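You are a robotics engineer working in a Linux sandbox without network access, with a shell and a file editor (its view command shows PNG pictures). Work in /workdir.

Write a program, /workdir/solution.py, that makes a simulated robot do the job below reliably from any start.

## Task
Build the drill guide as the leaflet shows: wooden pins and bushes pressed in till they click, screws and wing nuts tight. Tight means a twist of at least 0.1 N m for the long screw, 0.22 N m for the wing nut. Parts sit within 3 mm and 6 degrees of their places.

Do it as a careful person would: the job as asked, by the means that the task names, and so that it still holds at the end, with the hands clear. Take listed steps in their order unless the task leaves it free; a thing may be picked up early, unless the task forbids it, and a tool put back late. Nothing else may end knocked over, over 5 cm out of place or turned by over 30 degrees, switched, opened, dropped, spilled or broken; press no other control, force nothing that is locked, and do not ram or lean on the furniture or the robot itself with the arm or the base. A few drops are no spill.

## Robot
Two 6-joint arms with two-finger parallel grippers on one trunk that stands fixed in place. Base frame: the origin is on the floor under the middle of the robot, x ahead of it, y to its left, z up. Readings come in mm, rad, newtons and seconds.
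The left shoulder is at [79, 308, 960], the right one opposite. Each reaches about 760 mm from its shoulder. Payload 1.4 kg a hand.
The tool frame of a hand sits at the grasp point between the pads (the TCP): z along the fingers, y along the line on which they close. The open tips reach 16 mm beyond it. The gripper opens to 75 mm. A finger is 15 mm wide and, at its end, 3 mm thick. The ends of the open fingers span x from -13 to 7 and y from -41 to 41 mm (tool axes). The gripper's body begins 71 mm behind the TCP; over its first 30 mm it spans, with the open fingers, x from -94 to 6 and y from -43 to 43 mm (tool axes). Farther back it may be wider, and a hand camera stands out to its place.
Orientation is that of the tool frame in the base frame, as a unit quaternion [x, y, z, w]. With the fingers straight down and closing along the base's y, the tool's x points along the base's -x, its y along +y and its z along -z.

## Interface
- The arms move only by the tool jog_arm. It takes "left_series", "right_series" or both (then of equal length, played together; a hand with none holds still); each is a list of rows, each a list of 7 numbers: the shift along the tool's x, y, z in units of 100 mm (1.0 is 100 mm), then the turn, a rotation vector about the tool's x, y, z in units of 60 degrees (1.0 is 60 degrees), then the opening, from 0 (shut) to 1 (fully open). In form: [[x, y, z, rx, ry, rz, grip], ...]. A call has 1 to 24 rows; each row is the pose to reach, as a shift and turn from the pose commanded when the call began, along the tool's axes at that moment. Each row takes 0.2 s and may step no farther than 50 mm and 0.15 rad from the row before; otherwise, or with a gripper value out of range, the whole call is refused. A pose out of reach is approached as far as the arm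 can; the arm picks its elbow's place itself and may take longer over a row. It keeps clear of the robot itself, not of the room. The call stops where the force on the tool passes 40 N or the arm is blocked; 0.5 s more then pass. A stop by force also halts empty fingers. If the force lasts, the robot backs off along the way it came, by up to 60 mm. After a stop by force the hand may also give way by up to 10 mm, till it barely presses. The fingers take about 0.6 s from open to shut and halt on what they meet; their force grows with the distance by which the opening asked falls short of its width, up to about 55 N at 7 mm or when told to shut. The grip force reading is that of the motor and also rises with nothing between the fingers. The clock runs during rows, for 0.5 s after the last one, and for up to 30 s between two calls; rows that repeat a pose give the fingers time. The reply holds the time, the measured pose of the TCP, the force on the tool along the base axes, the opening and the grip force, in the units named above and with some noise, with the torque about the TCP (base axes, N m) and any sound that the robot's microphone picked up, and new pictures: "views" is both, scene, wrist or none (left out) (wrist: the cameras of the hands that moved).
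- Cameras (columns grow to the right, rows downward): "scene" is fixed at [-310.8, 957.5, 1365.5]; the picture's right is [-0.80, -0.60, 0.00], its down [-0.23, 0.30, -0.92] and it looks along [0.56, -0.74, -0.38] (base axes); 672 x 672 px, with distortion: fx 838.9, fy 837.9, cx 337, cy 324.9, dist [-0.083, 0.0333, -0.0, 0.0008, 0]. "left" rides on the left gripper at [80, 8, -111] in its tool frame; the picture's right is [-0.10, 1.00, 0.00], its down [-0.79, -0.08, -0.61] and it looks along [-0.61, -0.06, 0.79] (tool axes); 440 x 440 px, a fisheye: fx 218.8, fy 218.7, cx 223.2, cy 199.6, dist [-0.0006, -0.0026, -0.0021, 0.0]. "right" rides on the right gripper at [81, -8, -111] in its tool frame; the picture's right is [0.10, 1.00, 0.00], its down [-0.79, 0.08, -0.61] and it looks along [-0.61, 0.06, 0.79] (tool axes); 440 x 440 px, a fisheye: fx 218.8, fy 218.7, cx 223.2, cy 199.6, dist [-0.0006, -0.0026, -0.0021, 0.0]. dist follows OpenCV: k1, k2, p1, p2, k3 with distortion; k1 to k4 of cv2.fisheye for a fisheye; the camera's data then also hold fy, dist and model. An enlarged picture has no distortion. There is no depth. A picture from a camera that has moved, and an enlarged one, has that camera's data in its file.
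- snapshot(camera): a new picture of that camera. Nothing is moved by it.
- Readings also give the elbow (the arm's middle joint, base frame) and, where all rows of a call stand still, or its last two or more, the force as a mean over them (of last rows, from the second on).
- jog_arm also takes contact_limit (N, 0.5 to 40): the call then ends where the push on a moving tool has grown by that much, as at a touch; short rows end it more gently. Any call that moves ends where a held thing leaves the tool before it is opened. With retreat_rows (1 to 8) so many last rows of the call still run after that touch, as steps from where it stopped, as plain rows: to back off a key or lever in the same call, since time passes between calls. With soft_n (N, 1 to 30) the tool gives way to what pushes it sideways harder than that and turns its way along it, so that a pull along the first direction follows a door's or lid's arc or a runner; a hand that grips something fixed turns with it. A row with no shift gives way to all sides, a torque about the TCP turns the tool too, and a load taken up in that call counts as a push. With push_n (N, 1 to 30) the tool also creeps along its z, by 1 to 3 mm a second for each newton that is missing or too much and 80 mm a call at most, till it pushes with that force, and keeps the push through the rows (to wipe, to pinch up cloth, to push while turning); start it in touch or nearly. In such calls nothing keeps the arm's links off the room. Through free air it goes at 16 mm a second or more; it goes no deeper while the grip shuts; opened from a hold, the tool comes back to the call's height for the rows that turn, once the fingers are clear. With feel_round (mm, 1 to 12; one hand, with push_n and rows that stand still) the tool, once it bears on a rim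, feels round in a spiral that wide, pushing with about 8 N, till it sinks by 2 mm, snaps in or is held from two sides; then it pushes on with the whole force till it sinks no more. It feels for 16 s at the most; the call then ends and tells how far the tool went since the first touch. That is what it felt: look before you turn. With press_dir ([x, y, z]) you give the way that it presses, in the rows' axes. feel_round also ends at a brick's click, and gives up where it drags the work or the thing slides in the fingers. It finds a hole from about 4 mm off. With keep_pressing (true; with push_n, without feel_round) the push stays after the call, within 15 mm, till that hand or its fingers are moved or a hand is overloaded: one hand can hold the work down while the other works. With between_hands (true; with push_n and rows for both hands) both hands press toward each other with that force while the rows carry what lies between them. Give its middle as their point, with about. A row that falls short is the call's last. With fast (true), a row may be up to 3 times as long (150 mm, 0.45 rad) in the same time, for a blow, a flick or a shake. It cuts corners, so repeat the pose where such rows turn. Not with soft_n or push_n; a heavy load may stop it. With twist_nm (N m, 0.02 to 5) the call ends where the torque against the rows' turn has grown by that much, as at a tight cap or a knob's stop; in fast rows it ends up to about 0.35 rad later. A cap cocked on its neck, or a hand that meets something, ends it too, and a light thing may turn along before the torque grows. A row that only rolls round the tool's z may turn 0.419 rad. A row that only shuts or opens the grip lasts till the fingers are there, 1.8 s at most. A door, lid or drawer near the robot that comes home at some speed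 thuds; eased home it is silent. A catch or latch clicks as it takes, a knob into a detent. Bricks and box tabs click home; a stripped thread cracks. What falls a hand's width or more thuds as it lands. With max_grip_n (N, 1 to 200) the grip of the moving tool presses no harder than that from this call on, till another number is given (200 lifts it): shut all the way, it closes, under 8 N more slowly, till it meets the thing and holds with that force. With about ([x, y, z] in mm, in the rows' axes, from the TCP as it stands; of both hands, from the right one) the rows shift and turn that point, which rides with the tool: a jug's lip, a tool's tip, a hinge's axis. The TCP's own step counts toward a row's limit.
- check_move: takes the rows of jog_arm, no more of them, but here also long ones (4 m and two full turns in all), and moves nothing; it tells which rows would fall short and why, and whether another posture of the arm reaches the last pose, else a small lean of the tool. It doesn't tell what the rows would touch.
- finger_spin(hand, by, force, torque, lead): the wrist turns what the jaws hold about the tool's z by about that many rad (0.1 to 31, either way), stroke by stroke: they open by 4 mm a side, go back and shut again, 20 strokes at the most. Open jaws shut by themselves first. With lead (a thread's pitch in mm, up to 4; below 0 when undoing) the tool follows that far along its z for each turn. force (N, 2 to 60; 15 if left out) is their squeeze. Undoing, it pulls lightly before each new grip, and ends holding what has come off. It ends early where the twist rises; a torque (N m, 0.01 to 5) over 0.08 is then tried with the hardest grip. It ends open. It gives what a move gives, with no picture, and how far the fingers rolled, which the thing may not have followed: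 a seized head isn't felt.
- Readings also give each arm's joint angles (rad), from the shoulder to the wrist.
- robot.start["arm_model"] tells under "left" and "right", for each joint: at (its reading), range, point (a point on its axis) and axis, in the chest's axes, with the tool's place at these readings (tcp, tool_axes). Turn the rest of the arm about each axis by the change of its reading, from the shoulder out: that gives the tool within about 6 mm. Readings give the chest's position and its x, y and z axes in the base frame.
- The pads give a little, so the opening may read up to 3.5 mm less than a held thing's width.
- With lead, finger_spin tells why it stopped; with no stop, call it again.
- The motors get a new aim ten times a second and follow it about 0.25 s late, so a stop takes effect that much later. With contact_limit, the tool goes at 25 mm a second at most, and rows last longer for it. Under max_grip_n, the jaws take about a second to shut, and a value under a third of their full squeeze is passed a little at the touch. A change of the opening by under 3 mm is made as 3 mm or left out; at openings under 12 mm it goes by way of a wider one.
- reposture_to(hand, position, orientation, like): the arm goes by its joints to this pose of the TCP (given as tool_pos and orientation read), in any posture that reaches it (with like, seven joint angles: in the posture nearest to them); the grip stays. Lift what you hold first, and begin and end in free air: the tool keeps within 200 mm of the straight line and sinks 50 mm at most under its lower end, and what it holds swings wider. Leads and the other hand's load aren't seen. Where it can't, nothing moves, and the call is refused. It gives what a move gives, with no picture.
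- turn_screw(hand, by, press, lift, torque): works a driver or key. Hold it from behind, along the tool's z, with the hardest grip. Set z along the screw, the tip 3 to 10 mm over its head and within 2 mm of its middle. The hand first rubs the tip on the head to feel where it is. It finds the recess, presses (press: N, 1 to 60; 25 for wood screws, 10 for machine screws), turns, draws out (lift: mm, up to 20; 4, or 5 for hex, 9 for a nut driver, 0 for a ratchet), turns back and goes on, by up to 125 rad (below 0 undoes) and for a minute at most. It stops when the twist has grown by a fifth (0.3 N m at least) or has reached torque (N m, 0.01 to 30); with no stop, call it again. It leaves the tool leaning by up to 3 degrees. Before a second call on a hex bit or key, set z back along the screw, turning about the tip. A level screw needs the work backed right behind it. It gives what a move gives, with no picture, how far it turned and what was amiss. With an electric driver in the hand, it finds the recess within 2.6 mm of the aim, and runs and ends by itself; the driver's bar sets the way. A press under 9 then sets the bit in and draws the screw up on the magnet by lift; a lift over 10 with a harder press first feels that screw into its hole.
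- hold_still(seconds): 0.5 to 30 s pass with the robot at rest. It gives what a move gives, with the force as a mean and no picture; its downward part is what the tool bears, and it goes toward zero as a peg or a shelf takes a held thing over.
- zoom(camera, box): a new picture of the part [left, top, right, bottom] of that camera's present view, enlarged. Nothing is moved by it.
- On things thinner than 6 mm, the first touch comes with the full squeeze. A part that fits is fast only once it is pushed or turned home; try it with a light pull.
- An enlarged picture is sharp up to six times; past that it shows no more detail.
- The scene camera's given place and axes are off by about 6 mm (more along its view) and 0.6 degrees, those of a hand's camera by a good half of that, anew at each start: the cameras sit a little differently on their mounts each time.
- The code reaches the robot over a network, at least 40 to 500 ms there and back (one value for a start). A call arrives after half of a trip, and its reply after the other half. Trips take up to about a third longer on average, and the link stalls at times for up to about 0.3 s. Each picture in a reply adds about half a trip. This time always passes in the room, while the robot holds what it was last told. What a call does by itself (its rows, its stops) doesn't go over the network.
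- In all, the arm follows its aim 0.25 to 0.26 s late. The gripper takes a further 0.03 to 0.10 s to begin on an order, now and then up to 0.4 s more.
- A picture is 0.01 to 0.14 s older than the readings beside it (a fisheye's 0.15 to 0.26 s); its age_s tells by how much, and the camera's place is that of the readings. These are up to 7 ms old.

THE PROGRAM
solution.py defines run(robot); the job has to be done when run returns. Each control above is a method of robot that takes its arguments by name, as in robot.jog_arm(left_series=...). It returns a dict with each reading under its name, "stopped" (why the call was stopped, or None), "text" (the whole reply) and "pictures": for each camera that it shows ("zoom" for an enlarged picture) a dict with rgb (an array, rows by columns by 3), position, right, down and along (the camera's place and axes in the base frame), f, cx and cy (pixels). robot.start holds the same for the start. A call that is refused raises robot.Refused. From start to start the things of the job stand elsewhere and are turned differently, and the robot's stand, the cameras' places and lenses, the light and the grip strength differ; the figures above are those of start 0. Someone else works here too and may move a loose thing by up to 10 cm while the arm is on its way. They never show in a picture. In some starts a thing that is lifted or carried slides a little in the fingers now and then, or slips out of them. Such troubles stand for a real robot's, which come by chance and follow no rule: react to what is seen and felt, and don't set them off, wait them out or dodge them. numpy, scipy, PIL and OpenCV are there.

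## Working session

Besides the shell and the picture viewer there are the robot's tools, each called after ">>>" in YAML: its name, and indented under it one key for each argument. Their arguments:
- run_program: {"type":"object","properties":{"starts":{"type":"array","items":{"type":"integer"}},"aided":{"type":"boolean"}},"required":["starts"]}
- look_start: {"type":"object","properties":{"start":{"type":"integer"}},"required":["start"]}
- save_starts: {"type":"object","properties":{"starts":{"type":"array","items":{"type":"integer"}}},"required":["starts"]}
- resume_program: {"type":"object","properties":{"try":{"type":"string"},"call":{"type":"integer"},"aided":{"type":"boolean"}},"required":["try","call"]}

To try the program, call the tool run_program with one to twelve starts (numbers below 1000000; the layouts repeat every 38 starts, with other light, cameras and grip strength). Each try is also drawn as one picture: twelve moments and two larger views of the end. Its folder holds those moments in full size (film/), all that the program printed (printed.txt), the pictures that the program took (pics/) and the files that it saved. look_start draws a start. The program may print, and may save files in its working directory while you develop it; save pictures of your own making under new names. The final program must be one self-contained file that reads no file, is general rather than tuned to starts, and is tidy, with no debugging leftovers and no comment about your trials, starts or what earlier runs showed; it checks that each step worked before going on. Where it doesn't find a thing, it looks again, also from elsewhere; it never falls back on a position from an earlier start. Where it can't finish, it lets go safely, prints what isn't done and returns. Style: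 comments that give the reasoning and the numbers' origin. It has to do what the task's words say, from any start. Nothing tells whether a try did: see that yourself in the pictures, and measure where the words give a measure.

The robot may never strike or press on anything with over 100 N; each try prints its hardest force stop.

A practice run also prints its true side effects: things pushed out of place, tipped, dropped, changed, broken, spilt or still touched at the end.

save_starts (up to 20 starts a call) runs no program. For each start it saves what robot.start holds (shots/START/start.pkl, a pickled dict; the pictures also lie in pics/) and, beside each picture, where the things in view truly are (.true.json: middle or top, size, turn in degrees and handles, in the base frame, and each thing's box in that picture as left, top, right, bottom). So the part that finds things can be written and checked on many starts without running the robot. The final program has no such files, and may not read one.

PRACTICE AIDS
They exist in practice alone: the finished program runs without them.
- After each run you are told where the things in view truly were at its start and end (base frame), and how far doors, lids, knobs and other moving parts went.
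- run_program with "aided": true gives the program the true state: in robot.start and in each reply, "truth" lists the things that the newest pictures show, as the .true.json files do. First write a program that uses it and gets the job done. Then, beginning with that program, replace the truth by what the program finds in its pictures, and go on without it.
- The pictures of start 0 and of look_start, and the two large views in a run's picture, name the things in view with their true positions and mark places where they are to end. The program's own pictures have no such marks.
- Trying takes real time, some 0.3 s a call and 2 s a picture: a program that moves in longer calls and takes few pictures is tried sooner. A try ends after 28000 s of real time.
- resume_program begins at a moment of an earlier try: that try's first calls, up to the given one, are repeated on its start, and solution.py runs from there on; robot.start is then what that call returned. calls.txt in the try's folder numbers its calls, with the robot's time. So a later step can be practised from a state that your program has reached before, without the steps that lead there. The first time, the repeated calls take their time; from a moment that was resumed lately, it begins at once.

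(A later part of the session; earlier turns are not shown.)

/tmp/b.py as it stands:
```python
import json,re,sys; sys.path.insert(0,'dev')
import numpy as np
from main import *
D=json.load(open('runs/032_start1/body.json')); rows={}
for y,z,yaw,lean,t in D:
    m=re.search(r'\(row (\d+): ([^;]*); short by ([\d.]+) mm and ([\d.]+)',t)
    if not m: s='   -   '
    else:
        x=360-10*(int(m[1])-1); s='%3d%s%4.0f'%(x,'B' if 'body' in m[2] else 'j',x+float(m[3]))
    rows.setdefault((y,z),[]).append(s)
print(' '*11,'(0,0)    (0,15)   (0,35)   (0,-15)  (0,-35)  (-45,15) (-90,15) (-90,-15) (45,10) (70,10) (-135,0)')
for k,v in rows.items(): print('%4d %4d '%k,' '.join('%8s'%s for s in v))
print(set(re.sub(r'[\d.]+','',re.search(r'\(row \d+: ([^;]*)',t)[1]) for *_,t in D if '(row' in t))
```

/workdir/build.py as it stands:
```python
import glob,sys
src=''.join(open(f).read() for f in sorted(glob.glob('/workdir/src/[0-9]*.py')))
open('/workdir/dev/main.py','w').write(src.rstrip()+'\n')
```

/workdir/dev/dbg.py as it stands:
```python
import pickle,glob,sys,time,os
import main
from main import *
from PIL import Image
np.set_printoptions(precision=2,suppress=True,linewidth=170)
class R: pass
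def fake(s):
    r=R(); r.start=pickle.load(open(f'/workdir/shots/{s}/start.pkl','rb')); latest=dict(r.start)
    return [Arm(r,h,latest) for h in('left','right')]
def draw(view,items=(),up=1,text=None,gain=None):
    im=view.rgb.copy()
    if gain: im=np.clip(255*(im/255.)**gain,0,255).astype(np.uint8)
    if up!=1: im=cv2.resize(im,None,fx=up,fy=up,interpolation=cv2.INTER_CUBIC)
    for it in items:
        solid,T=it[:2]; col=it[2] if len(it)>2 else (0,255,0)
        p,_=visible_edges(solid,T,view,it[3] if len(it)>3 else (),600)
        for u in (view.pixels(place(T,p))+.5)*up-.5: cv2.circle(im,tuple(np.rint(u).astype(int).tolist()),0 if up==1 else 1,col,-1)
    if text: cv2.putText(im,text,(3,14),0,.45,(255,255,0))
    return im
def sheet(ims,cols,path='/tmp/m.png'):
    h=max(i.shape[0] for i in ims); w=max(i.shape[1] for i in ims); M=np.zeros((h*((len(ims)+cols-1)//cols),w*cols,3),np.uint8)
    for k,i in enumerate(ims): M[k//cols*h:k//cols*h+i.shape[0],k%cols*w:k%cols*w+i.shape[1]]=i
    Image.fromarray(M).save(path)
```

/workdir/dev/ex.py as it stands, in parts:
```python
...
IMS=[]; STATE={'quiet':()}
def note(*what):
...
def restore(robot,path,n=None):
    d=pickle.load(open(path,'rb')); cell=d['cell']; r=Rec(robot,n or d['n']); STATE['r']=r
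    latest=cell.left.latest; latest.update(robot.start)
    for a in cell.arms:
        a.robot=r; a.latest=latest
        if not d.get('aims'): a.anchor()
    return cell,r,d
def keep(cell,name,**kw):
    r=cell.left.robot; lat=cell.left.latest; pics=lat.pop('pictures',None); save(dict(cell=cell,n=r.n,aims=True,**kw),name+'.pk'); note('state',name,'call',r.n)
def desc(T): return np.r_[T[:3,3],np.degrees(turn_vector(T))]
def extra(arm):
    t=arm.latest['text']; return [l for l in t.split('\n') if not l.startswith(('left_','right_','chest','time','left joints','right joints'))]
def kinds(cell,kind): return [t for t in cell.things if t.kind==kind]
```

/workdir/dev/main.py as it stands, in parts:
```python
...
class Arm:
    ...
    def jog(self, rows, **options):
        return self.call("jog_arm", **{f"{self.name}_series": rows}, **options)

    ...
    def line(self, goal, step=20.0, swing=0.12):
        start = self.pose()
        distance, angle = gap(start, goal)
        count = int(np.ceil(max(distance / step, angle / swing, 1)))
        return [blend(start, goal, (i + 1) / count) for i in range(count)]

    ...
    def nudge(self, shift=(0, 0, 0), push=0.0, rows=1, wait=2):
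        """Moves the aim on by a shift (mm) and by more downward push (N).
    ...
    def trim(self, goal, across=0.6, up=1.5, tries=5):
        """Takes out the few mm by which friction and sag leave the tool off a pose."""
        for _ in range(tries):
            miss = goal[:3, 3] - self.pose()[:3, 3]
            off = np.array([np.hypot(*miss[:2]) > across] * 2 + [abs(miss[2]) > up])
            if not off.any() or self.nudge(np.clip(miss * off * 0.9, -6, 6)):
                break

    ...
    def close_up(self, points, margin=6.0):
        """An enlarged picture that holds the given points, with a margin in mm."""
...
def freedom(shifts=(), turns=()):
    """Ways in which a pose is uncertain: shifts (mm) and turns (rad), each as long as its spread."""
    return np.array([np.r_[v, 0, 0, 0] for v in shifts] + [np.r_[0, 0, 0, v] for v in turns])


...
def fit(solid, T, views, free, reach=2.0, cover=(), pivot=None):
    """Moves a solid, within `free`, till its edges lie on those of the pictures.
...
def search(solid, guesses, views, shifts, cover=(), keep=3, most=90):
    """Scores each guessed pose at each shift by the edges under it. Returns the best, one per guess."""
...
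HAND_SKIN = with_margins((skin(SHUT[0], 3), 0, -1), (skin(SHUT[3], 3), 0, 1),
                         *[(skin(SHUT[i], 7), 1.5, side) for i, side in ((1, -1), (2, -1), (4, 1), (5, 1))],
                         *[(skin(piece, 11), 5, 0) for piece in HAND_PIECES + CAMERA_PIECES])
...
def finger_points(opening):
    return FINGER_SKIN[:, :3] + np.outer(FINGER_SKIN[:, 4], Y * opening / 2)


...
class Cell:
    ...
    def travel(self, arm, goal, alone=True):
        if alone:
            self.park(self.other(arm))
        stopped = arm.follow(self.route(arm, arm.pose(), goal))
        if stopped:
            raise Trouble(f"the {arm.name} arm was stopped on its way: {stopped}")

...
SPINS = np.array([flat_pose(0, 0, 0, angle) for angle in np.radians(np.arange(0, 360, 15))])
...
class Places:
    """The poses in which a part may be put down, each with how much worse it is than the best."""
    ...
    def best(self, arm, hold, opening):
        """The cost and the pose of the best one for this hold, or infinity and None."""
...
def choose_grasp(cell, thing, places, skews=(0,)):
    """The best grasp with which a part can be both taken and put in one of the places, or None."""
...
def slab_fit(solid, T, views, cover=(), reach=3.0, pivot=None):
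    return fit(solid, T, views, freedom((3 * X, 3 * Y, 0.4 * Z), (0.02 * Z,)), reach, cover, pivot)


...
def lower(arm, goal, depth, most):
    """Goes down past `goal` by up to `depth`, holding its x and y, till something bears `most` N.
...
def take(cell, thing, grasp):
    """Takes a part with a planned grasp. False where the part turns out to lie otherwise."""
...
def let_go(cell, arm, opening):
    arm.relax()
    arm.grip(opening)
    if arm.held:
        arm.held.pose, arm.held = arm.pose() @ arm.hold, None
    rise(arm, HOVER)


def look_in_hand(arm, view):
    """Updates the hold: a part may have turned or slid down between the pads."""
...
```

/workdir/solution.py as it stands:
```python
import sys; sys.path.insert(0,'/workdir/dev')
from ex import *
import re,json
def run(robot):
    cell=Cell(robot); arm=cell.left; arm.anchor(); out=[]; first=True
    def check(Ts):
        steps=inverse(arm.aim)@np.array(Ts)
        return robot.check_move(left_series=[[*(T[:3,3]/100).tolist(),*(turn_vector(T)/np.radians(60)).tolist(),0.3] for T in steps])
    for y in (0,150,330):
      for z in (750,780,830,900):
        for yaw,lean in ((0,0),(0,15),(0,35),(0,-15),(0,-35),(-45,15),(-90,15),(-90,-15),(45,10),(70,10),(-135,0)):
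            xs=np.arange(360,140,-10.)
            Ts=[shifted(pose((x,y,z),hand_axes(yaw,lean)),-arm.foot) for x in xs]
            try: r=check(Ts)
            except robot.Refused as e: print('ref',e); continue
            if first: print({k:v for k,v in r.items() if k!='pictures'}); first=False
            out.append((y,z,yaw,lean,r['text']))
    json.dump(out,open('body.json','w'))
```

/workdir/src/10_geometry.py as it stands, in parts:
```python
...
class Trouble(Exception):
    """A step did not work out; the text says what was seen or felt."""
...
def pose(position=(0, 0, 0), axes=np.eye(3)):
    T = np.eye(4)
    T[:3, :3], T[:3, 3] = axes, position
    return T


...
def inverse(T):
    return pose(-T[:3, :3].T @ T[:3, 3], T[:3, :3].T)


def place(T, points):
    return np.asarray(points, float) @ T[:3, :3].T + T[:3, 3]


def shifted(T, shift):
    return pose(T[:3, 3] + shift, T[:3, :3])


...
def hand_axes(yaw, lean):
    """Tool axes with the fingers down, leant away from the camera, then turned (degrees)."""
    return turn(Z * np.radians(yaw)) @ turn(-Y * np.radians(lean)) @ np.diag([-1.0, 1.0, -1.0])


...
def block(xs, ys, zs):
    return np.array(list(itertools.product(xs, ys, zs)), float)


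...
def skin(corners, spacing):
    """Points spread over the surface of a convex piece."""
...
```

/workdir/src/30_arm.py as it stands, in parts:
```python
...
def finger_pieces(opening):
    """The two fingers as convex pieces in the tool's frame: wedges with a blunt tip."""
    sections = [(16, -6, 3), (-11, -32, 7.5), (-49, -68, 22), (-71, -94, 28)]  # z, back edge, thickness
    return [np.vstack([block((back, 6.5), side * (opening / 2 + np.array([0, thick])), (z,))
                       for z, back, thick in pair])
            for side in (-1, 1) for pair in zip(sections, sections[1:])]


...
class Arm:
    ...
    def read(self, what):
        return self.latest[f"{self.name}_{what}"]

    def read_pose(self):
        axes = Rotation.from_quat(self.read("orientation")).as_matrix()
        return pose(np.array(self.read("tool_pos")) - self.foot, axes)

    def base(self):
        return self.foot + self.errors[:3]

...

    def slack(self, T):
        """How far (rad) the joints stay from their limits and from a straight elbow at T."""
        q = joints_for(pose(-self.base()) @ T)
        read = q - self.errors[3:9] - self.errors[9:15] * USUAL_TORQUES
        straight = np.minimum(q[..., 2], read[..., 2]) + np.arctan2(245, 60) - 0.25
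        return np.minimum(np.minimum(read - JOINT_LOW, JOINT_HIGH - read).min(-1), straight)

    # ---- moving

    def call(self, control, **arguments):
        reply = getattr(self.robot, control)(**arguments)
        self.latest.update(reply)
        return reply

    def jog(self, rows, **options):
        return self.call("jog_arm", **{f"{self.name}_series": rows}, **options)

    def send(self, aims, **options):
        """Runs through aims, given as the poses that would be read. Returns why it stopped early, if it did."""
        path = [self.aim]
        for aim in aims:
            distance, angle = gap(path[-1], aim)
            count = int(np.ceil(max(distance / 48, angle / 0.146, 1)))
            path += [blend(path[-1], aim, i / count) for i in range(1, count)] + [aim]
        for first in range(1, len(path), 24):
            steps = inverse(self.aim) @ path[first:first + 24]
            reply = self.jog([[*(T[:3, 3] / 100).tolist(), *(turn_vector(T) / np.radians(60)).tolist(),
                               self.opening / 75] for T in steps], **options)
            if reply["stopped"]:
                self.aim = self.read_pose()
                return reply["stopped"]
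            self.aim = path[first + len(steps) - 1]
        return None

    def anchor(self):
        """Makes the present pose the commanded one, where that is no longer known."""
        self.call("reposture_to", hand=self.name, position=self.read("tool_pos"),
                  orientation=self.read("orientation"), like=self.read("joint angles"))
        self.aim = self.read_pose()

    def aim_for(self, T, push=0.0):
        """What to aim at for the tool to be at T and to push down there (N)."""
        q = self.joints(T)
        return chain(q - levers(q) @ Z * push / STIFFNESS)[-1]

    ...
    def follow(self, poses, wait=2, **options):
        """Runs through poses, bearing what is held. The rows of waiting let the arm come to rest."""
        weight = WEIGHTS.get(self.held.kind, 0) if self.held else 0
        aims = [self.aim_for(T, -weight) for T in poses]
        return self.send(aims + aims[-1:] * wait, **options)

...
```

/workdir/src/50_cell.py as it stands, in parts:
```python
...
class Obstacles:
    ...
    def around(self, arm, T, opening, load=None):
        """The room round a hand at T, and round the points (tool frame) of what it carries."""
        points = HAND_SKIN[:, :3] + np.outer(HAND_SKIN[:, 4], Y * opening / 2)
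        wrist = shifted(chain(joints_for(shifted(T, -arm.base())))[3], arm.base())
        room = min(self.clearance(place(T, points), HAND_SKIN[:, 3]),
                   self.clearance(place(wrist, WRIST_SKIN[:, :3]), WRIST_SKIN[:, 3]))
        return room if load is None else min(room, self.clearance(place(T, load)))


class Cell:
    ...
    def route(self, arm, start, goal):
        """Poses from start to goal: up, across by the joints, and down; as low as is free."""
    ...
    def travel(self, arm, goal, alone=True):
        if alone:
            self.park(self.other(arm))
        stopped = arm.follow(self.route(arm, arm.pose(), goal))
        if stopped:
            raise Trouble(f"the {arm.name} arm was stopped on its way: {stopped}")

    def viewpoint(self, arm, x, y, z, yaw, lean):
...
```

```bash
cd /workdir && cat >> /tmp/b.py <<'E'
def body_room(T,opening=22):
    pts=place(T,HAND_SKIN[:,:3]+np.outer(HAND_SKIN[:,4],Y*opening/2))
    def shelf(p): return np.hypot(np.maximum(p[...,0]-150,0),np.maximum(p[...,2]-830,0))
    def foot(p): return np.hypot(p[...,0]-60,abs(p[...,1])-300)-50
    cam=place(T,(80,8,-111))
    hand=place(T,block((-94,8),(-45,45),(-101,-71))); hand=place(T,skin(block((-94,8),(-45,45),(-101,-71)),15))
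    fin=place(T,finger_points(opening))
    return [min(shelf(p).min(),foot(p).min()) for p in (cam,hand,fin)]
for y,z,yaw,lean,t in D:
    m=re.search(r'\(row (\d+): ([^;]*); short by ([\d.]+) mm and ([\d.]+)',t)
    if m and 'body' in m[2] and y!=0:
        x=360-10*(int(m[1])-1)
        print(y,z,yaw,lean,x,'fail',np.round(body_room(pose((x,y,z),hand_axes(yaw,lean)))),'ok',np.round(body_room(pose((x+10,y,z),hand_axes(yaw,lean)))),m[3])
E
python /tmp/b.py | tail -75
```

```text
 330  750  250B 254 290B 295 310B 317 160B 166     -    250B 258 220B 227 220B 227 260B 264 220B 229 360j 388
 330  780  190B 196 230B 236 310B 319 160B 170 160B 164 220B 225 220B 227 220B 227 210B 219 220B 229 360j 384
 330  830  210B 220 230B 238 250B 259 180B 188 170B 180 200B 210 210B 216 220B 226 200B 208 210B 217 360j 379
 330  900  200B 204 230B 237 260B 273 160B 167 360j 394 180B 190 180B 192 180B 190 180B 185 170B 182 360j 372
{'joint  at its end ( is at the shoulder)', "the arm would meet the robot's body"}
150 750 0 0 250 fail [37. 92. 94.] ok [ 43. 102. 104.] 5.0
150 750 0 15 290 fail [ 35. 107. 115.] ok [ 44. 117. 125.] 4.0
150 750 0 35 310 fail [ 31.  96. 114.] ok [ 41. 106. 124.] 8.0
150 750 0 -15 150 fail [48. 11.  0.] ok [48. 21.  0.] 10.0
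150 750 -45 15 250 fail [31. 47. 55.] ok [41. 56. 65.] 7.0
150 750 -90 15 220 fail [78. 25. 31.] ok [88. 35. 41.] 7.0
150 750 -90 -15 220 fail [92. 25. 31.] ok [100.  35.  41.] 7.0
150 750 45 10 260 fail [38. 63. 69.] ok [48. 72. 79.] 4.0
150 750 70 10 220 fail [33. 21. 27.] ok [42. 31. 37.] 9.0
150 750 -135 0 270 fail [185.  22.  26.] ok [195.  32.  36.] 4.0
150 780 0 0 160 fail [61. 21.  4.] ok [61. 24. 14.] 12.0
150 780 0 15 230 fail [37. 56. 58.] ok [37. 66. 67.] 3.0
150 780 0 35 310 fail [ 31. 100. 114.] ok [ 41. 109. 124.] 9.0
150 780 0 -15 160 fail [78. 29.  0.] ok [78. 37. 10.] 8.0
150 780 0 -35 160 fail [87. 46.  0.] ok [89. 56.  5.] 4.0
150 780 -45 15 230 fail [38. 34. 39.] ok [42. 43. 48.] 3.0
150 780 -90 15 220 fail [86. 30. 34.] ok [95. 39. 44.] 7.0
150 780 -90 -15 220 fail [110.  25.  31.] ok [118.  35.  41.] 7.0
150 780 45 10 210 fail [45. 23. 24.] ok [45. 30. 34.] 9.0
150 780 70 10 220 fail [54. 28. 31.] ok [60. 36. 41.] 9.0
150 780 -135 0 270 fail [192.  30.  33.] ok [202.  38.  42.] 4.0
150 830 0 0 160 fail [93. 71.  4.] ok [95. 72. 14.] 11.0
150 830 0 15 170 fail [87. 67. 13.] ok [87. 67. 22.] 8.0
150 830 0 35 180 fail [45. 54. 18.] ok [45. 54. 26.] 12.0
150 830 0 -15 170 fail [105.  77.  10.] ok [109.  82.  20.] 5.0
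150 830 -45 15 200 fail [49. 67. 32.] ok [56. 67. 40.] 10.0
150 830 -90 15 210 fail [110.  68.  42.] ok [116.  71.  51.] 6.0
150 830 -90 -15 220 fail [146.  51.  47.] ok [155.  56.  56.] 5.0
150 830 45 10 200 fail [95. 69. 33.] ok [95. 70. 42.] 8.0
150 830 70 10 210 fail [97. 69. 41.] ok [100.  72.  50.] 6.0
150 830 -135 0 220 fail [173.  71.  33.] ok [180.  71.  41.] 11.0
150 900 -45 15 160 fail [26. 93. 53.] ok [ 30. 100.  54.] 6.0
330 750 0 0 250 fail [37. 92. 94.] ok [ 43. 102. 104.] 4.0
330 750 0 15 290 fail [ 35. 107. 115.] ok [ 44. 117. 125.] 5.0
330 750 0 35 310 fail [ 31.  96. 114.] ok [ 41. 106. 124.] 7.0
330 750 0 -15 160 fail [14. 21.  0.] ok [22. 31. 10.] 6.0
330 750 -45 15 250 fail [31. 47. 55.] ok [41. 56. 65.] 8.0
330 750 -90 15 220 fail [78. 25. 31.] ok [88. 35. 41.] 7.0
330 750 -90 -15 220 fail [92. 25. 31.] ok [100.  35.  41.] 7.0
330 750 45 10 260 fail [38. 63. 69.] ok [48. 72. 79.] 4.0
330 750 70 10 220 fail [33. 21. 27.] ok [42. 31. 37.] 9.0
330 780 0 0 190 fail [13. 38. 34.] ok [21. 47. 44.] 6.0
330 780 0 15 230 fail [24. 56. 58.] ok [33. 66. 67.] 6.0
330 780 0 35 310 fail [ 31. 100. 114.] ok [ 41. 109. 124.] 9.0
330 780 0 -15 160 fail [14. 29.  0.] ok [22. 37. 10.] 10.0
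330 780 0 -35 160 fail [55. 46.  0.] ok [65. 56.  5.] 4.0
330 780 -45 15 220 fail [37. 26. 30.] ok [38. 34. 39.] 5.0
330 780 -90 15 220 fail [86. 30. 34.] ok [95. 39. 44.] 7.0
330 780 -90 -15 220 fail [110.  25.  31.] ok [118.  35.  41.] 7.0
330 780 45 10 210 fail [32. 23. 24.] ok [41. 30. 34.] 9.0
330 780 70 10 220 fail [54. 28. 31.] ok [60. 36. 41.] 9.0
330 830 0 0 210 fail [30. 88. 54.] ok [39. 94. 64.] 10.0
330 830 0 15 230 fail [24. 86. 71.] ok [33. 92. 80.] 8.0
330 830 0 35 250 fail [22. 75. 75.] ok [30. 82. 84.] 9.0
330 830 0 -15 180 fail [31. 82. 20.] ok [40. 87. 30.] 8.0
330 830 0 -35 170 fail [65. 83.  5.] ok [74. 90. 15.] 10.0
330 830 -45 15 200 fail [81. 37. 32.] ok [87. 47. 40.] 10.0
330 830 -90 15 210 fail [110.  55.  42.] ok [116.  65.  51.] 6.0
330 830 -90 -15 220 fail [135.  51.  47.] ok [145.  56.  56.] 6.0
330 830 45 10 200 fail [23. 50. 33.] ok [32. 59. 42.] 8.0
330 830 70 10 210 fail [74. 51. 41.] ok [83. 61. 50.] 7.0
330 900 0 0 200 fail [21. 82. 69.] ok [30. 92. 76.] 4.0
330 900 0 15 230 fail [24. 86. 94.] ok [ 33.  96. 103.] 7.0
330 900 0 35 260 fail [ 30.  86. 104.] ok [ 39.  96. 114.] 13.0
330 900 0 -15 160 fail [14. 62. 41.] ok [22. 72. 51.] 7.0
330 900 -45 15 180 fail [72. 18. 28.] ok [76. 27. 37.] 10.0
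330 900 -90 15 180 fail [137.  25.  34.] ok [144.  35.  44.] 12.0
330 900 -90 -15 180 fail [100.  25.  33.] ok [109.  35.  43.] 10.0
330 900 45 10 180 fail [ 6. 33. 41.] ok [14. 41. 50.] 5.0
330 900 70 10 170 fail [41. 13. 22.] ok [49. 22. 31.] 12.0
```

```bash
cd /workdir && python - <<'E'
import re
p='src/30_arm.py'; s=open(p).read()
s=s.replace('''            if reply["stopped"]:
                self.aim = self.read_pose()
                return reply["stopped"]
            self.aim''','''            if reply["stopped"] or "out of reach" in reply["text"]:
                self.anchor()
                return reply["stopped"] or "a pose was out of reach"
            self.aim''')
s=s.replace('''    # ---- moving
''','''    def off_body(self, T):
        """The room (mm) that is left at T before the robot refuses to come nearer to itself.

        check_move shows that it keeps the camera's middle 40 mm, and the fingers, counted
        as wide open, 20 mm from the shelf on which the arms stand and from their feet.
        """
        points = place(self.aim_for(T), np.vstack([self.mount[:3, 3], *finger_pieces(75)]))
        shelf = np.hypot(np.maximum(points[:, 0] - 90, 0), np.maximum(points[:, 2] + 130, 0))
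        room = np.minimum(shelf, np.hypot(points[:, 0], points[:, 1]) - 50)
        return min(room[0] - 40, room[1:].min() - 20)

    # ---- moving
''')
open(p,'w').write(s)
p='src/50_cell.py'; s=open(p).read()
s=s.replace('''        return room if load is None''','''        if T[0, 3] - arm.base()[0] < 290:
            room = min(room, arm.off_body(T) - 3)
        return room if load is None''')
s=s.replace('''        stopped = arm.follow(self.route(arm, arm.pose(), goal))
        if stopped:
            raise Trouble(f"the {arm.name} arm was stopped on its way: {stopped}")
''','''        for _ in range(2):
            stopped = arm.follow(self.route(arm, arm.pose(), goal))
            if not stopped:
                return
        raise Trouble(f"the {arm.name} arm was stopped on its way: {stopped}")
''')
open(p,'w').write(s)
E
python build.py; cat dev/t8.py; cat runs/015_start1/solution.py | head -40; grep -n "feel_round" runs/0*/log.txt | cut -c1-700 | head -5
```

```text
from ex import *
for s in map(int,sys.argv[1:]):
    cell=pickle.load(open(f'/workdir/runs/014_start{s}/found.pk','rb'))['cell']
    for t in cell.things:
        if t.kind=='board': continue
        t0=time.time()
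        class Any:
            def best(s,*a): return 0,None
        g=choose_grasp(cell,t,Any()) or choose_grasp(cell,t,Any(),(-15,15,-30,30,-45,45))
        if not g or g.cost>2: print(s,t.kind,t.middle.round(),round(tilt_of(t.pose)),g and (g.arm.name,float(round(g.cost,1)),round(np.degrees(np.arctan2(-g.pose[2,0],-g.pose[2,2]))),int(g.opening-g.width),int(g.width)),round(time.time()-t0,2))
print(len(HAND_SKIN))
import sys; sys.path.insert(0,'/workdir/dev')
from ex import *
PAD=np.array([1.0,0,10])
def run(robot):
    cell,r,d=restore(robot,'/workdir/runs/014_start1/found.pk'); arm=cell.left; ims=[]
    pin=[t for t in cell.things if t.kind=='pin'][0]; board=[t for t in cell.things if t.kind=='board'][0]
    axes=hand_axes(-10,24)
    def goal(): return pose(place(pin.pose,Z*37)-axes@PAD,axes)
    cell.park(cell.right); arm.grip(20); cell.travel(arm,shifted(goal(),Z*25)); arm.settle(shifted(goal(),Z*22),1)
    for dz in (22,0):
        arm.settle(shifted(goal(),Z*dz)); arm.rest(); v=arm.close_up(place(pin.pose,pin.solid.corners))
        T,s=fit(pin.solid,pin.pose,[v],freedom((3*X,3*Y,0.6*Z)),3,neighbours(cell,pin,pin.middle)); print('pin',desc(T),s); pin.pose=T
        ims.append(draw(v,[(pin.solid,T)]))
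    print('grip',arm.grip(0)); arm.rest(); arm.hold=inverse(arm.pose())@pin.pose; arm.held=pin; print('hold',desc(arm.hold))
    arm.follow(arm.line(shifted(arm.pose(),Z*30),6)); arm.rest()
    T=arm.pose(); v=arm.close_up(place(T@arm.hold,pin.solid.corners)); R=T[:3,:3]
    P,s=fit(pin.solid,T@arm.hold,[v],freedom((1.5*R[:,0],0.5*R[:,1],1.5*R[:,2]),(0.05*R[:,1],0.02*R[:,0])),2); arm.hold=inverse(T)@P; print('hold',desc(arm.hold),s)
    ims.append(draw(v,[(pin.solid,P)]))
    hole=place(board.pose,(40,48,21)); 
    def over(dz,yaw=-35): 
        A=pose(hole+Z*dz,turn(Z*np.radians(yaw))); B=inverse(arm.hold); k=heading(-B[:3,0]); return A@flat_pose(0,0,0,-k)@B
    print(arm.slack(over(0)))
    cell.travel(arm,over(20)); arm.settle(over(8),1); arm.rest()
    w=arm.snapshot(); v=arm.close_up([hole,hole+Z*44],10); cover=[(pin.solid,arm.pose()@arm.hold)]
    B,s=fit(board.solid,board.pose,[w],freedom((3*X,3*Y,1.5*Z),(0.02*Z,0.005*X,0.005*Y)),3,cover); print('board wide',desc(B),s,desc(board.pose))
    B,s=fit(board.solid,B,[w,v],freedom((3*X,3*Y,1.5*Z),(0.02*Z,0.005*X,0.005*Y)),1,cover); print('board both',desc(B),s)
    board.pose=B; hole=place(board.pose,(40,48,21))
    T=arm.pose(); R=T[:3,:3]; P,s=fit(pin.solid,T@arm.hold,[v],freedom((1.5*R[:,0],0.5*R[:,1],1.5*R[:,2]),(0.05*R[:,1],0.02*R[:,0])),2); arm.hold=inverse(T)@P; print('hold',desc(arm.hold),s)
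    ims+=[draw(w,[(board.solid,B,(0,255,0),cover)]),draw(v,[(board.solid,B,(0,255,0),cover),(pin.solid,P,(255,0,255))])]
    arm.settle(over(4),0.5); print('off',(arm.pose()@arm.hold)[:3,3]-hole); keep(cell,'a')
    for dz in (2,0,-2,-4,-6,-8,-10,-12,-14,-16):
        rep=arm.jog(arm.rows([over(dz)]*3)); print(dz,(arm.pose()@arm.hold)[:3,3]-hole,arm.read('contact_force'),rep['stopped'],rep.get('sound'))
    v=arm.close_up([hole,hole+Z*44],10); ims.append(draw(v,[(pin.solid,arm.pose()@arm.hold)])); keep(cell,'b'); print(rep['text'])
    sheet(ims,3,'m.png')
runs/025_start1/log.txt:11:135 jog_arm l n=2 [0.0, 0.0, 0.0, 0.0, 0.0, 0.0, 0.0] {'push_n': 10, 'feel_round': 4, 'press_dir': [0.41413915301604276, -0.002640556919105367, 0.9102097502215144]} -> t=197.1 p=[507.7, -65.0, 796.1] F=[-9.4, 8.4, 11.6] T=[0.05, 0.0, -0.11] w=8.9/54.6 {"left joints allow a turn about the tool's z of": [2.094, -1.92], 'the left tool went since the first touch': [0.1, -0.5, -2.5]}
runs/025_start1/log.txt:28:152 jog_arm l n=2 [0.0, 0.0, 0.0, 0.0, 0.0, 0.0, 0.0] {'push_n': 10, 'feel_round': 4, 'press_dir': [0.4122300220737538, -0.0024326349507132034, 0.9110765561621421]} -> t=231.8 p=[509.4, -64.8, 799.5] F=[0.4, -0.6, 6.2] T=[0.14, 0.16, 0.06] w=8.9/55.1 {"left joints allow a turn about the tool's z of": [2.094, -1.92], 'the left tool went since the first touch': [0.2, -0.5, -0.1]}
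runs/025_start1/log.txt:45:169 jog_arm l n=2 [0.0, 0.0, 0.0, 0.0, 0.0, 0.0, 0.0] {'push_n': 10, 'feel_round': 4, 'press_dir': [0.4069578103535367, 0.006171218916927122, 0.9134261090254285]} -> t=265.5 p=[507.7, -67.9, 800.2] F=[6.6, -6.0, 5.3] T=[0.22, 0.12, 0.12] w=8.9/55.3 {"left joints allow a turn about the tool's z of": [2.094, -1.92], 'the left tool went since the first touch': [0.2, -0.5, -0.7]}
runs/025_start1/log.txt:62:186 jog_arm l n=2 [0.0, 0.0, 0.0, 0.0, 0.0, 0.0, 0.0] {'push_n': 10, 'feel_round': 4, 'press_dir': [0.4131395700661746, 0.0011093142083785815, 0.9106670440218662]} -> t=299.4 p=[505.8, -64.7, 799.8] F=[-10.3, 10.4, 6.9] T=[-0.03, -0.02, 0.0] w=8.9/55.0 {"left joints allow a turn about the tool's z of": [2.094, -1.92], 'the left tool went since the first touch': [0.4, -0.6, -0.3]}
```

```bash
cd /workdir && cat runs/025_start1/solution.py | cut -c1-260; cat runs/025_start1/printed.txt | cut -c1-220 | head -70
```

```text
import sys; sys.path.insert(0,'/workdir/dev')
from ex import *
def run(robot):
    cell,r,d=restore(robot,'/workdir/runs/015_start1/a.pk'); arm=cell.left; ims=[]; arm.aim=arm.read_pose()
    board=[t for t in cell.things if t.kind=='board'][0]; hole=place(board.pose,(40,48,21)); pin=arm.held
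    def rel(): return (arm.pose()@arm.hold)[:3,3]-hole
    def show(tag): print(tag,rel(),'F',arm.read('contact_force'),'t',arm.latest['time'],extra(arm))
    arm.rest(); show('start')
    def pic():
        v=arm.close_up([hole,hole+Z*44],10); ims.append(draw(v,[(pin.solid,arm.pose()@arm.hold)]))
    T0=arm.pose()
    for off in ((0,0),(2.5,0),(0,-3),(-2,2)):
        G=shifted(T0,-rel()*0+(hole+(*off,3)-(T0@arm.hold)[:3,3]))
        arm.settle(shifted(G,Z*5),1); arm.settle(G,0.7); arm.rest(); show(f'over {off}')
        down=arm.pose()[:3,:3].T@-Z
        arm.jog([[0.]*6+[0.]]*2,push_n=10,feel_round=4,press_dir=down.tolist()); show('felt'); pic()
        P=arm.read_pose()
        try:
            arm.call('reposture_to',hand='left',position=arm.read('tool_pos'),orientation=arm.read('orientation')); show('reposture')
        except r.Refused as e: print('refused',e)
        arm.rest(); show('rest')
        arm.follow(arm.line(shifted(arm.pose(),Z*22),3)); arm.rest(); show('up')
    sheet(ims,4,'m.png')
start [-0.69  0.42  1.1 ] F [2.5, -1.8, 0.3] t 169.6 []
over (0, 0) [ 0.18 -1.32  4.26] F [1.5, -0.2, 0.5] t 177.7 []
felt [  2.22  -1.55 -11.39] F [-9.4, 8.4, 11.6] t 197.1 ['the left tool went since the first touch: [0.1, -0.5, -2.5]']
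reposture [ 3.73 -1.7  -8.59] F [7.0, -6.3, 0.7] t 198.2 []
rest [ 3.46 -1.78 -8.81] F [2.2, -2.0, 0.9] t 199.3 []
up [-3.44  2.49 -7.61] F [-0.5, 0.1, -4.0] t 202.7 []
over (2.5, 0) [ 2.52 -0.72  4.58] F [-4.6, 3.5, -5.9] t 212.5 []
felt [ 2.31 -0.4  -8.95] F [0.4, -0.6, 6.2] t 231.8 ['the left tool went since the first touch: [0.2, -0.5, -0.1]']
reposture [ 2.81  0.84 -7.82] F [6.8, -7.3, -0.4] t 232.8 []
rest [ 2.7   0.65 -8.12] F [1.9, -1.2, 0.8] t 234.0 []
up [-5.3   5.64 -6.28] F [-2.2, 1.9, -5.0] t 237.3 []
over (0, -3) [-0.95 -3.58  0.38] F [2.4, -2.7, -4.6] t 247.0 []
felt [ 1.57 -4.58 -7.7 ] F [6.6, -6.0, 5.3] t 265.5 ['the left tool went since the first touch: [0.2, -0.5, -0.7]']
reposture [ 2.08 -3.65 -6.68] F [6.7, -7.1, 0.3] t 266.6 []
rest [ 1.97 -3.73 -7.17] F [0.2, 1.1, -0.5] t 267.7 []
up [-5.69  0.77 -6.18] F [-1.1, 1.4, -4.0] t 271.1 []
over (-2, 2) [-2.14  2.19  3.01] F [3.4, -3.3, -4.5] t 280.6 []
felt [ 0.16 -1.32 -7.71] F [-10.3, 10.4, 6.9] t 299.4 ['the left tool went since the first touch: [0.4, -0.6, -0.3]']
reposture [ 2.22  0.43 -5.84] F [8.5, -7.9, 1.1] t 300.5 []
rest [ 1.29 -0.42 -6.31] F [0.8, -0.2, 0.7] t 301.6 []
up [-4.11  2.98 -5.3 ] F [-0.1, -0.5, -4.4] t 305.0 []
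```

```bash
cd /workdir && ls; ls *.png /tmp/*.png 2>/dev/null | head -60; grep -il "click\|sound\|heard\|thud" runs/*/log.txt runs/*/printed.txt runs/*/calls.txt 2>/dev/null | head; ls runs | tr '\n' ' '
```

```text
build.py
dev
montage.py
pics
runs
shots
solution.py
src
start0
/tmp/m.png
/tmp/mos.png
/tmp/mos0.png
/tmp/mos1.png
/tmp/mos13.png
/tmp/mos14.png
/tmp/mos17.png
/tmp/mos18.png
/tmp/mos19.png
/tmp/mos2.png
/tmp/mos4.png
/tmp/mos5.png
/tmp/mos6.png
/tmp/mos7.png
runs/031_start1/log.txt
002_start1 003_start0 004_start0 005_start0 006_start2 006_start8 007_start1 008_start0 009_start0 009_start1 009_start10 010_start1 011_start7 012_start0 012_start1 013_start1 013_start13 014_start0 014_start1 014_start13 014_start14 014_start17 014_start18 014_start19 014_start2 014_start4 014_start5 014_start6 014_start7 015_start1 016_start1 017_start1 018_start1 019_start1 020_start1 021_start1 022_start1 023_start1 024_start1 025_start1 026_start1 027_start1 028_start1 029_start1 030_start1 031_start1 032_start1 
```

```bash
cd /workdir && grep -i "click\|sound\|heard\|thud" runs/031_start1/log.txt | cut -c1-500; ls pics runs/003_start0/pics runs/004_start0/pics runs/005_start0/pics runs/002_start1/pics| head -120
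```

```text
134 jog_arm l n=3 [0.0, 0.0, 0.0, 0.0, 0.0, 0.0, 28.0] {} -> t=180.4 p=[303.6, -80.3, 893.5] F=[1.1, -2.0, -0.4] T=[0.04, -0.01, 0.0] w=28.4/0.0 {"left joints allow a turn about the tool's z of": [3.142, -1.047], 'heard': 'thud'}
pics:
leaf.png
m1.png
m2.png

runs/002_start1/pics:
000_left.json
000_left.png
000_right.json
000_right.png
000_scene.json
000_scene.png

runs/003_start0/pics:
000_left.json
000_left.png
000_right.json
000_right.png
000_scene.json
000_scene.png
001_zoom.json
001_zoom.png
003_right.json
003_right.png
004_zoom.json
004_zoom.png
006_left.json
006_left.png
007_scene.json
007_scene.png

runs/004_start0/pics:
000_left.json
000_left.png
000_right.json
000_right.png
000_scene.json
000_scene.png
002_right.json
002_right.png
003_zoom.json
003_zoom.png
004_zoom.json
004_zoom.png
005_zoom.json
005_zoom.png
006_zoom.json
006_zoom.png
007_zoom.json
007_zoom.png
008_zoom.json
008_zoom.png
009_zoom.json
009_zoom.png
010_zoom.json
010_zoom.png
011_zoom.json
011_zoom.png
012_zoom.json
012_zoom.png
014_zoom.json
014_zoom.png
015_zoom.json
015_zoom.png

runs/005_start0/pics:
000_left.json
000_left.png
000_right.json
000_right.png
000_scene.json
000_scene.png
003_right.json
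003_right.png
004_zoom.json
004_zoom.png
005_zoom.json
005_zoom.png
006_zoom.json
006_zoom.png
010_right.json
010_right.png
011_zoom.json
011_zoom.png
012_zoom.json
012_zoom.png
013_zoom.json
013_zoom.png
016_right.json
016_right.png
017_zoom.json
017_zoom.png
019_zoom.json
019_zoom.png
020_zoom.json
020_zoom.png
023_right.json
023_right.png
024_zoom.json
024_zoom.png
025_zoom.json
025_zoom.png
027_zoom.json
027_zoom.png
032_left.json
032_left.png
033_zoom.json
033_zoom.png
034_zoom.json
034_zoom.png
035_zoom.json
035_zoom.png
038_left.json
038_left.png
039_zoom.json
039_zoom.png
040_zoom.json
040_zoom.png
042_zoom.json
042_zoom.png
```

View /workdir/pics/leaf.png

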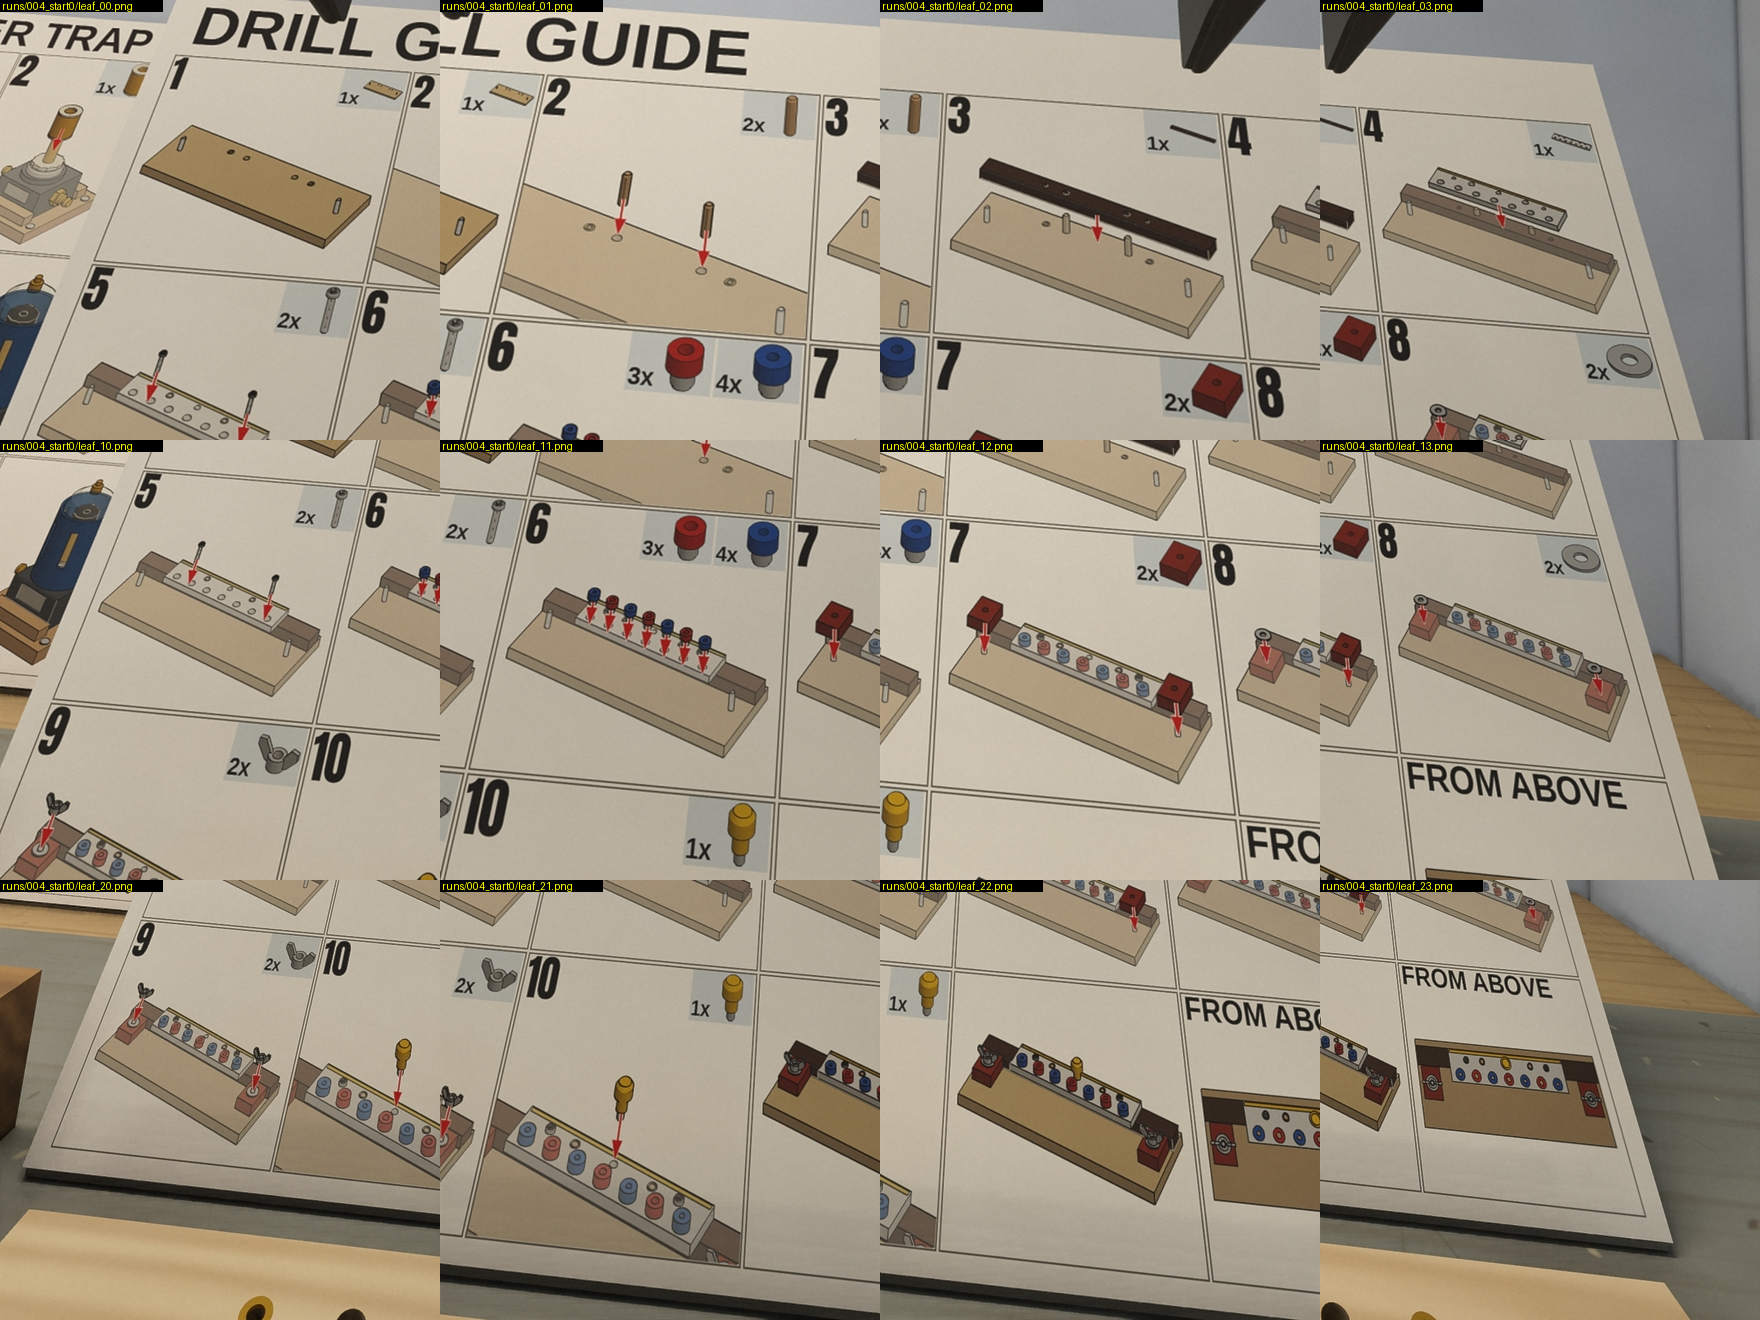

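```bash
cd /workdir && grep -c . runs/027_start1/log.txt; cat runs/027_start1/printed.txt | cut -c1-200 | head -40; cat runs/028_start1/printed.txt | cut -c1-200 | head -40
```

```text
146
530 35 bend 70.0 mean [-0.71  0.61 -0.56] sd [1.27 0.73 3.57]
 r [-1.8  0.2 -4.  -0.  -0.  -0.2 -1.3 -1.4 -1.5 -1.3 -0.1  0.9  1.8  0.3 -1.3 -1.3 -0.9]
 t [ 0.6  0.9  1.6  1.3  1.   0.8  0.5  0.4  0.2 -0.3 -1.  -0.7  0.1  1.1  1.5  1.3  1.2]
 z [-6.2  1.9 -7.6  2.4  3.5  3.8  3.7  0.8  0.3  0.6  1.   1.1  1.1 -1.6 -4.  -5.  -5.3]
530 24 bend 50.0 mean [-0.46  0.68  0.54] sd [1.05 0.45 3.29]
 r [-0.6  0.5 -2.6  0.2  0.1  0.1 -0.9 -1.3 -1.1 -0.5  0.5  0.9  1.9 -0.7 -1.7 -1.2 -1.1]
 t [ 0.7  1.   0.4  0.9  0.8  0.9  0.9  0.9  1.   0.3 -0.6 -0.1  0.9  1.   1.3  0.7  0.7]
 z [-1.4  4.7 -3.8  4.3  5.3  3.4  3.4  2.   1.8  1.7  1.6  1.1  1.1 -3.4 -3.9 -4.  -4.8]
530 15 bend 22.0 mean [-0.51  0.04 -1.38] sd [1.   0.45 2.7 ]
 r [-0.5  1.   0.5 -1.9 -2.1 -1.8  0.4  0.1  0.5  0.5  0.9 -1.4 -1.4 -0.4 -1.2 -1.3 -0.6]
 t [ 0.   0.2  0.5  0.2  0.7  0.4 -0.1  0.2  0.1 -0.4 -0.6 -0.8 -0.9  0.1  0.3  0.1  0.6]
 z [ 0.5  2.3  0.2 -4.5 -4.2 -3.4  1.3  2.5  1.1  1.2  2.  -2.9 -3.5 -3.5 -3.9 -4.9 -3.8]
480 24 bend 71.0 mean [-0.51  0.22  0.24] sd [0.86 0.65 2.93]
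 r [-1.7  0.1 -1.8  0.7  0.7  0.7 -0.6 -1.6 -1.4 -0.4 -0.4  0.5  0.2 -0.3 -1.2 -1.1 -1. ]
 t [ 0.5  0.  -0.4 -0.3  0.   0.   0.4  0.3  0.4 -0.3 -0.8 -0.7 -0.   0.8  1.4  1.1  1.5]
 z [-4.1  2.7 -5.1  3.3  3.6  4.5  3.   2.1  1.2  1.5  1.5  1.3 -0.5 -1.9 -2.3 -2.9 -3.8]
480 15 bend 55.0 mean [0.18 0.25 0.63] sd [1.03 0.42 2.74]
 r [-2.1  1.9  1.1  1.3  1.1  1.4  0.4 -1.4 -0.1  0.1  0.2  1.1  0.  -0.  -0.6 -0.5 -0.8]
 t [ 0.7 -0.3  0.1  0.4  0.7  0.1  0.1 -0.   0.   0.2 -0.2 -0.3 -0.1  0.4  0.7  0.9  1.1]
 z [-4.   3.8 -0.9  3.8  3.6  4.3  4.2  1.6  1.   1.4  1.4  1.4 -0.6 -1.4 -2.1 -3.  -3.8]
430 15 bend 75.0 mean [-0.5   0.37  0.42] sd [0.98 0.37 2.59]
 r [-1.   1.7 -1.3  1.   0.1  0.6 -0.6 -1.5 -1.2 -1.2 -1.2 -0.1  0.9 -0.6 -1.3 -1.3 -1.5]
 t [ 0.2  0.1  0.4  0.5  0.3  0.3  0.3  0.2  1.   0.3 -0.5 -0.1  0.2  0.6  0.8  1.   0.8]
 z [-4.1  3.5 -4.   3.   2.4  3.1  3.1  2.5  1.2  1.3  1.3  1.3  1.3 -0.7 -1.9 -2.8 -3.4]
430 0 bend 48.0 mean [-0.02  0.27 -0.19] sd [0.89 0.5  2.13]
 r [-0.1  0.4 -0.5 -0.1 -0.1 -0.  -0.5  0.4  1.1  1.   1.1  1.9 -0.7 -0.4 -1.2 -1.2 -1.4]
 t [ 0.4  0.6  0.6  1.2  1.1  0.4  0.2 -0.   0.4  0.2 -0.8 -0.6 -0.1 -0.2  0.5  0.5  0.5]
 z [-1.7  2.2 -2.6  1.3  2.2  1.7  1.2  1.8  1.2  1.2  1.2  1.  -1.3 -2.3 -2.5 -3.5 -4.3]
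350 0 bend 80.0 mean [ 0.54 -0.37  0.87] sd [1.59 0.63 2.72]
 r [-1.1  2.8 -1.2  3.2  3.1  1.6  0.3 -0.7 -1.7 -1.4 -1.4 -0.3  1.3  1.8  1.3  0.8  0.7]
 t [ 0.  -0.5 -0.8 -1.  -0.9 -0.5 -0.4 -0.4 -0.4 -0.9 -1.2 -1.2 -0.3  0.   1.2  0.5  0.5]
 z [-3.   3.8 -4.1  4.3  5.2  4.1  2.9  2.9  1.7  0.9  0.9  0.9  0.6 -0.4 -0.9 -2.  -3. ]
board [ 569.8  -111.92  742.06    0.13    0.1    -0.09] 0.8417108505988147
pin [  0.13  -0.16 -10.17  -1.27   0.62   0.  ] 0.8102739852066974
state a call 156
0 [ 0.06 -1.02  5.13] [-3.8, -1.1, 0.9] None []
3 [ 0.25 -1.24  4.75] [-1.7, -1.2, 2.3] None []
8 [-0.55 -0.79  3.79] [-3.1, -1.5, 6.5] None []
15 [-0.59 -1.8   2.64] [1.2, 1.6, 10.4] None []
22 [-1.41 -3.68  0.94] [1.7, 1.3, 15.2] None []
28 [-2.86 -4.22  0.12] [1.8, 2.2, 19.2] None []
34 [-4.75 -4.71 -2.14] [0.1, -0.1, 21.1] None []
40 [-5.52 -5.56 -3.64] [0.7, -0.5, 25.9] None []
46 [-7.59 -5.96 -9.48] [2.4, 1.5, 27.9] None []
pin [ -0.11   0.   -10.54   0.29   1.85   0.  ] 0.78154993003067
state b call 173
```

```bash
cd /workdir && python - <<'E'
p='dev/ex.py'; s=open(p).read()
s=s.replace("return [l for l in t.split('\\n') if not l.startswith(('left_','right_','chest','time','left joints','right joints'))]","return [l[:110] for l in t.split('\\n') if not l.startswith(('left_','right_','chest','time','left joints','right joints'))]")
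open(p,'w').write(s)
E
cat > solution.py <<'E'
import sys; sys.path.insert(0,'/workdir/dev')
from ex import *
STATE['quiet']=('lower','look','grip')
def run(robot):
  try:
    cell,r,d=restore(robot,'/workdir/runs/014_start0/found.pk'); plate=kinds(cell,'plate')[0]
    for k,bush in enumerate(kinds(cell,'red bush')[:2]+kinds(cell,'blue bush')[:1]):
        seat=pose((-13,(64,0,96)[k],2))
        for _ in range(3):
            places=Places(cell,bush,plate.pose@seat@SPINS,early=1); g=choose_grasp(cell,bush,places); note('grasp',g.cost,g.arm.name,desc(g.hold))
            if take(cell,bush,g): break
        arm=g.arm; cost,target=places.best(arm,arm.hold,24); local=inverse(plate.pose)@target
        def mouth(): return shifted(plate.pose@local,10*Z)@inverse(arm.hold)
        def pic(): return arm.close_up([place(plate.pose@local,10*Z),place(plate.pose@local,32*Z)],14)
        cell.travel(arm,shifted(mouth(),9*Z)); arm.trim(shifted(mouth(),9*Z),1.5,3)
        v=arm.close_up([place(plate.pose@local,10*Z),place(plate.pose@local,42*Z)],14); look_in_hand(arm,v)
        T,s=slab_fit(plate.solid,plate.pose,[v],[(bush.solid,v.tool@arm.hold)],pivot=place(plate.pose@local,10*Z)); note('plate',(v,plate.solid,T),s,(T-plate.pose)[:3,3]); plate.pose=T
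        keep(cell,f'a{k}')
        arm.follow(arm.line(shifted(mouth(),3*Z),3)); dep=lower(arm,mouth(),14,5); note('depth',dep,extra(arm),(pic(),))
        if dep<3:
            arm.jog([[0.]*6+[0.]]*2,push_n=10,feel_round=3,press_dir=(arm.pose()[:3,:3].T@-Z).tolist()); t=arm.latest['time']
            note('felt',mouth()[:3,3]-arm.pose()[:3,3],t,extra(arm),(pic(),)); arm.anchor(); dep=lower(arm,mouth(),14,5)
        if dep>3:
            for i in range(8):
                arm.nudge(push=4); note('push',mouth()[:3,3]-arm.pose()[:3,3],arm.read('contact_force'),extra(arm))
                if i%4==3: note('pic',(pic(),))
        let_go(cell,arm,28); v=pic(); T,s=fit(bush.solid,plate.pose@local,[v],freedom((2*Z,)),2); note('after',(v,bush.solid,T),s,(T-plate.pose@local)[:3,3]); bush.pose=plate.pose@local
  finally: sheet(IMS,6,'m.png')
E
```

```text
(no output)
```

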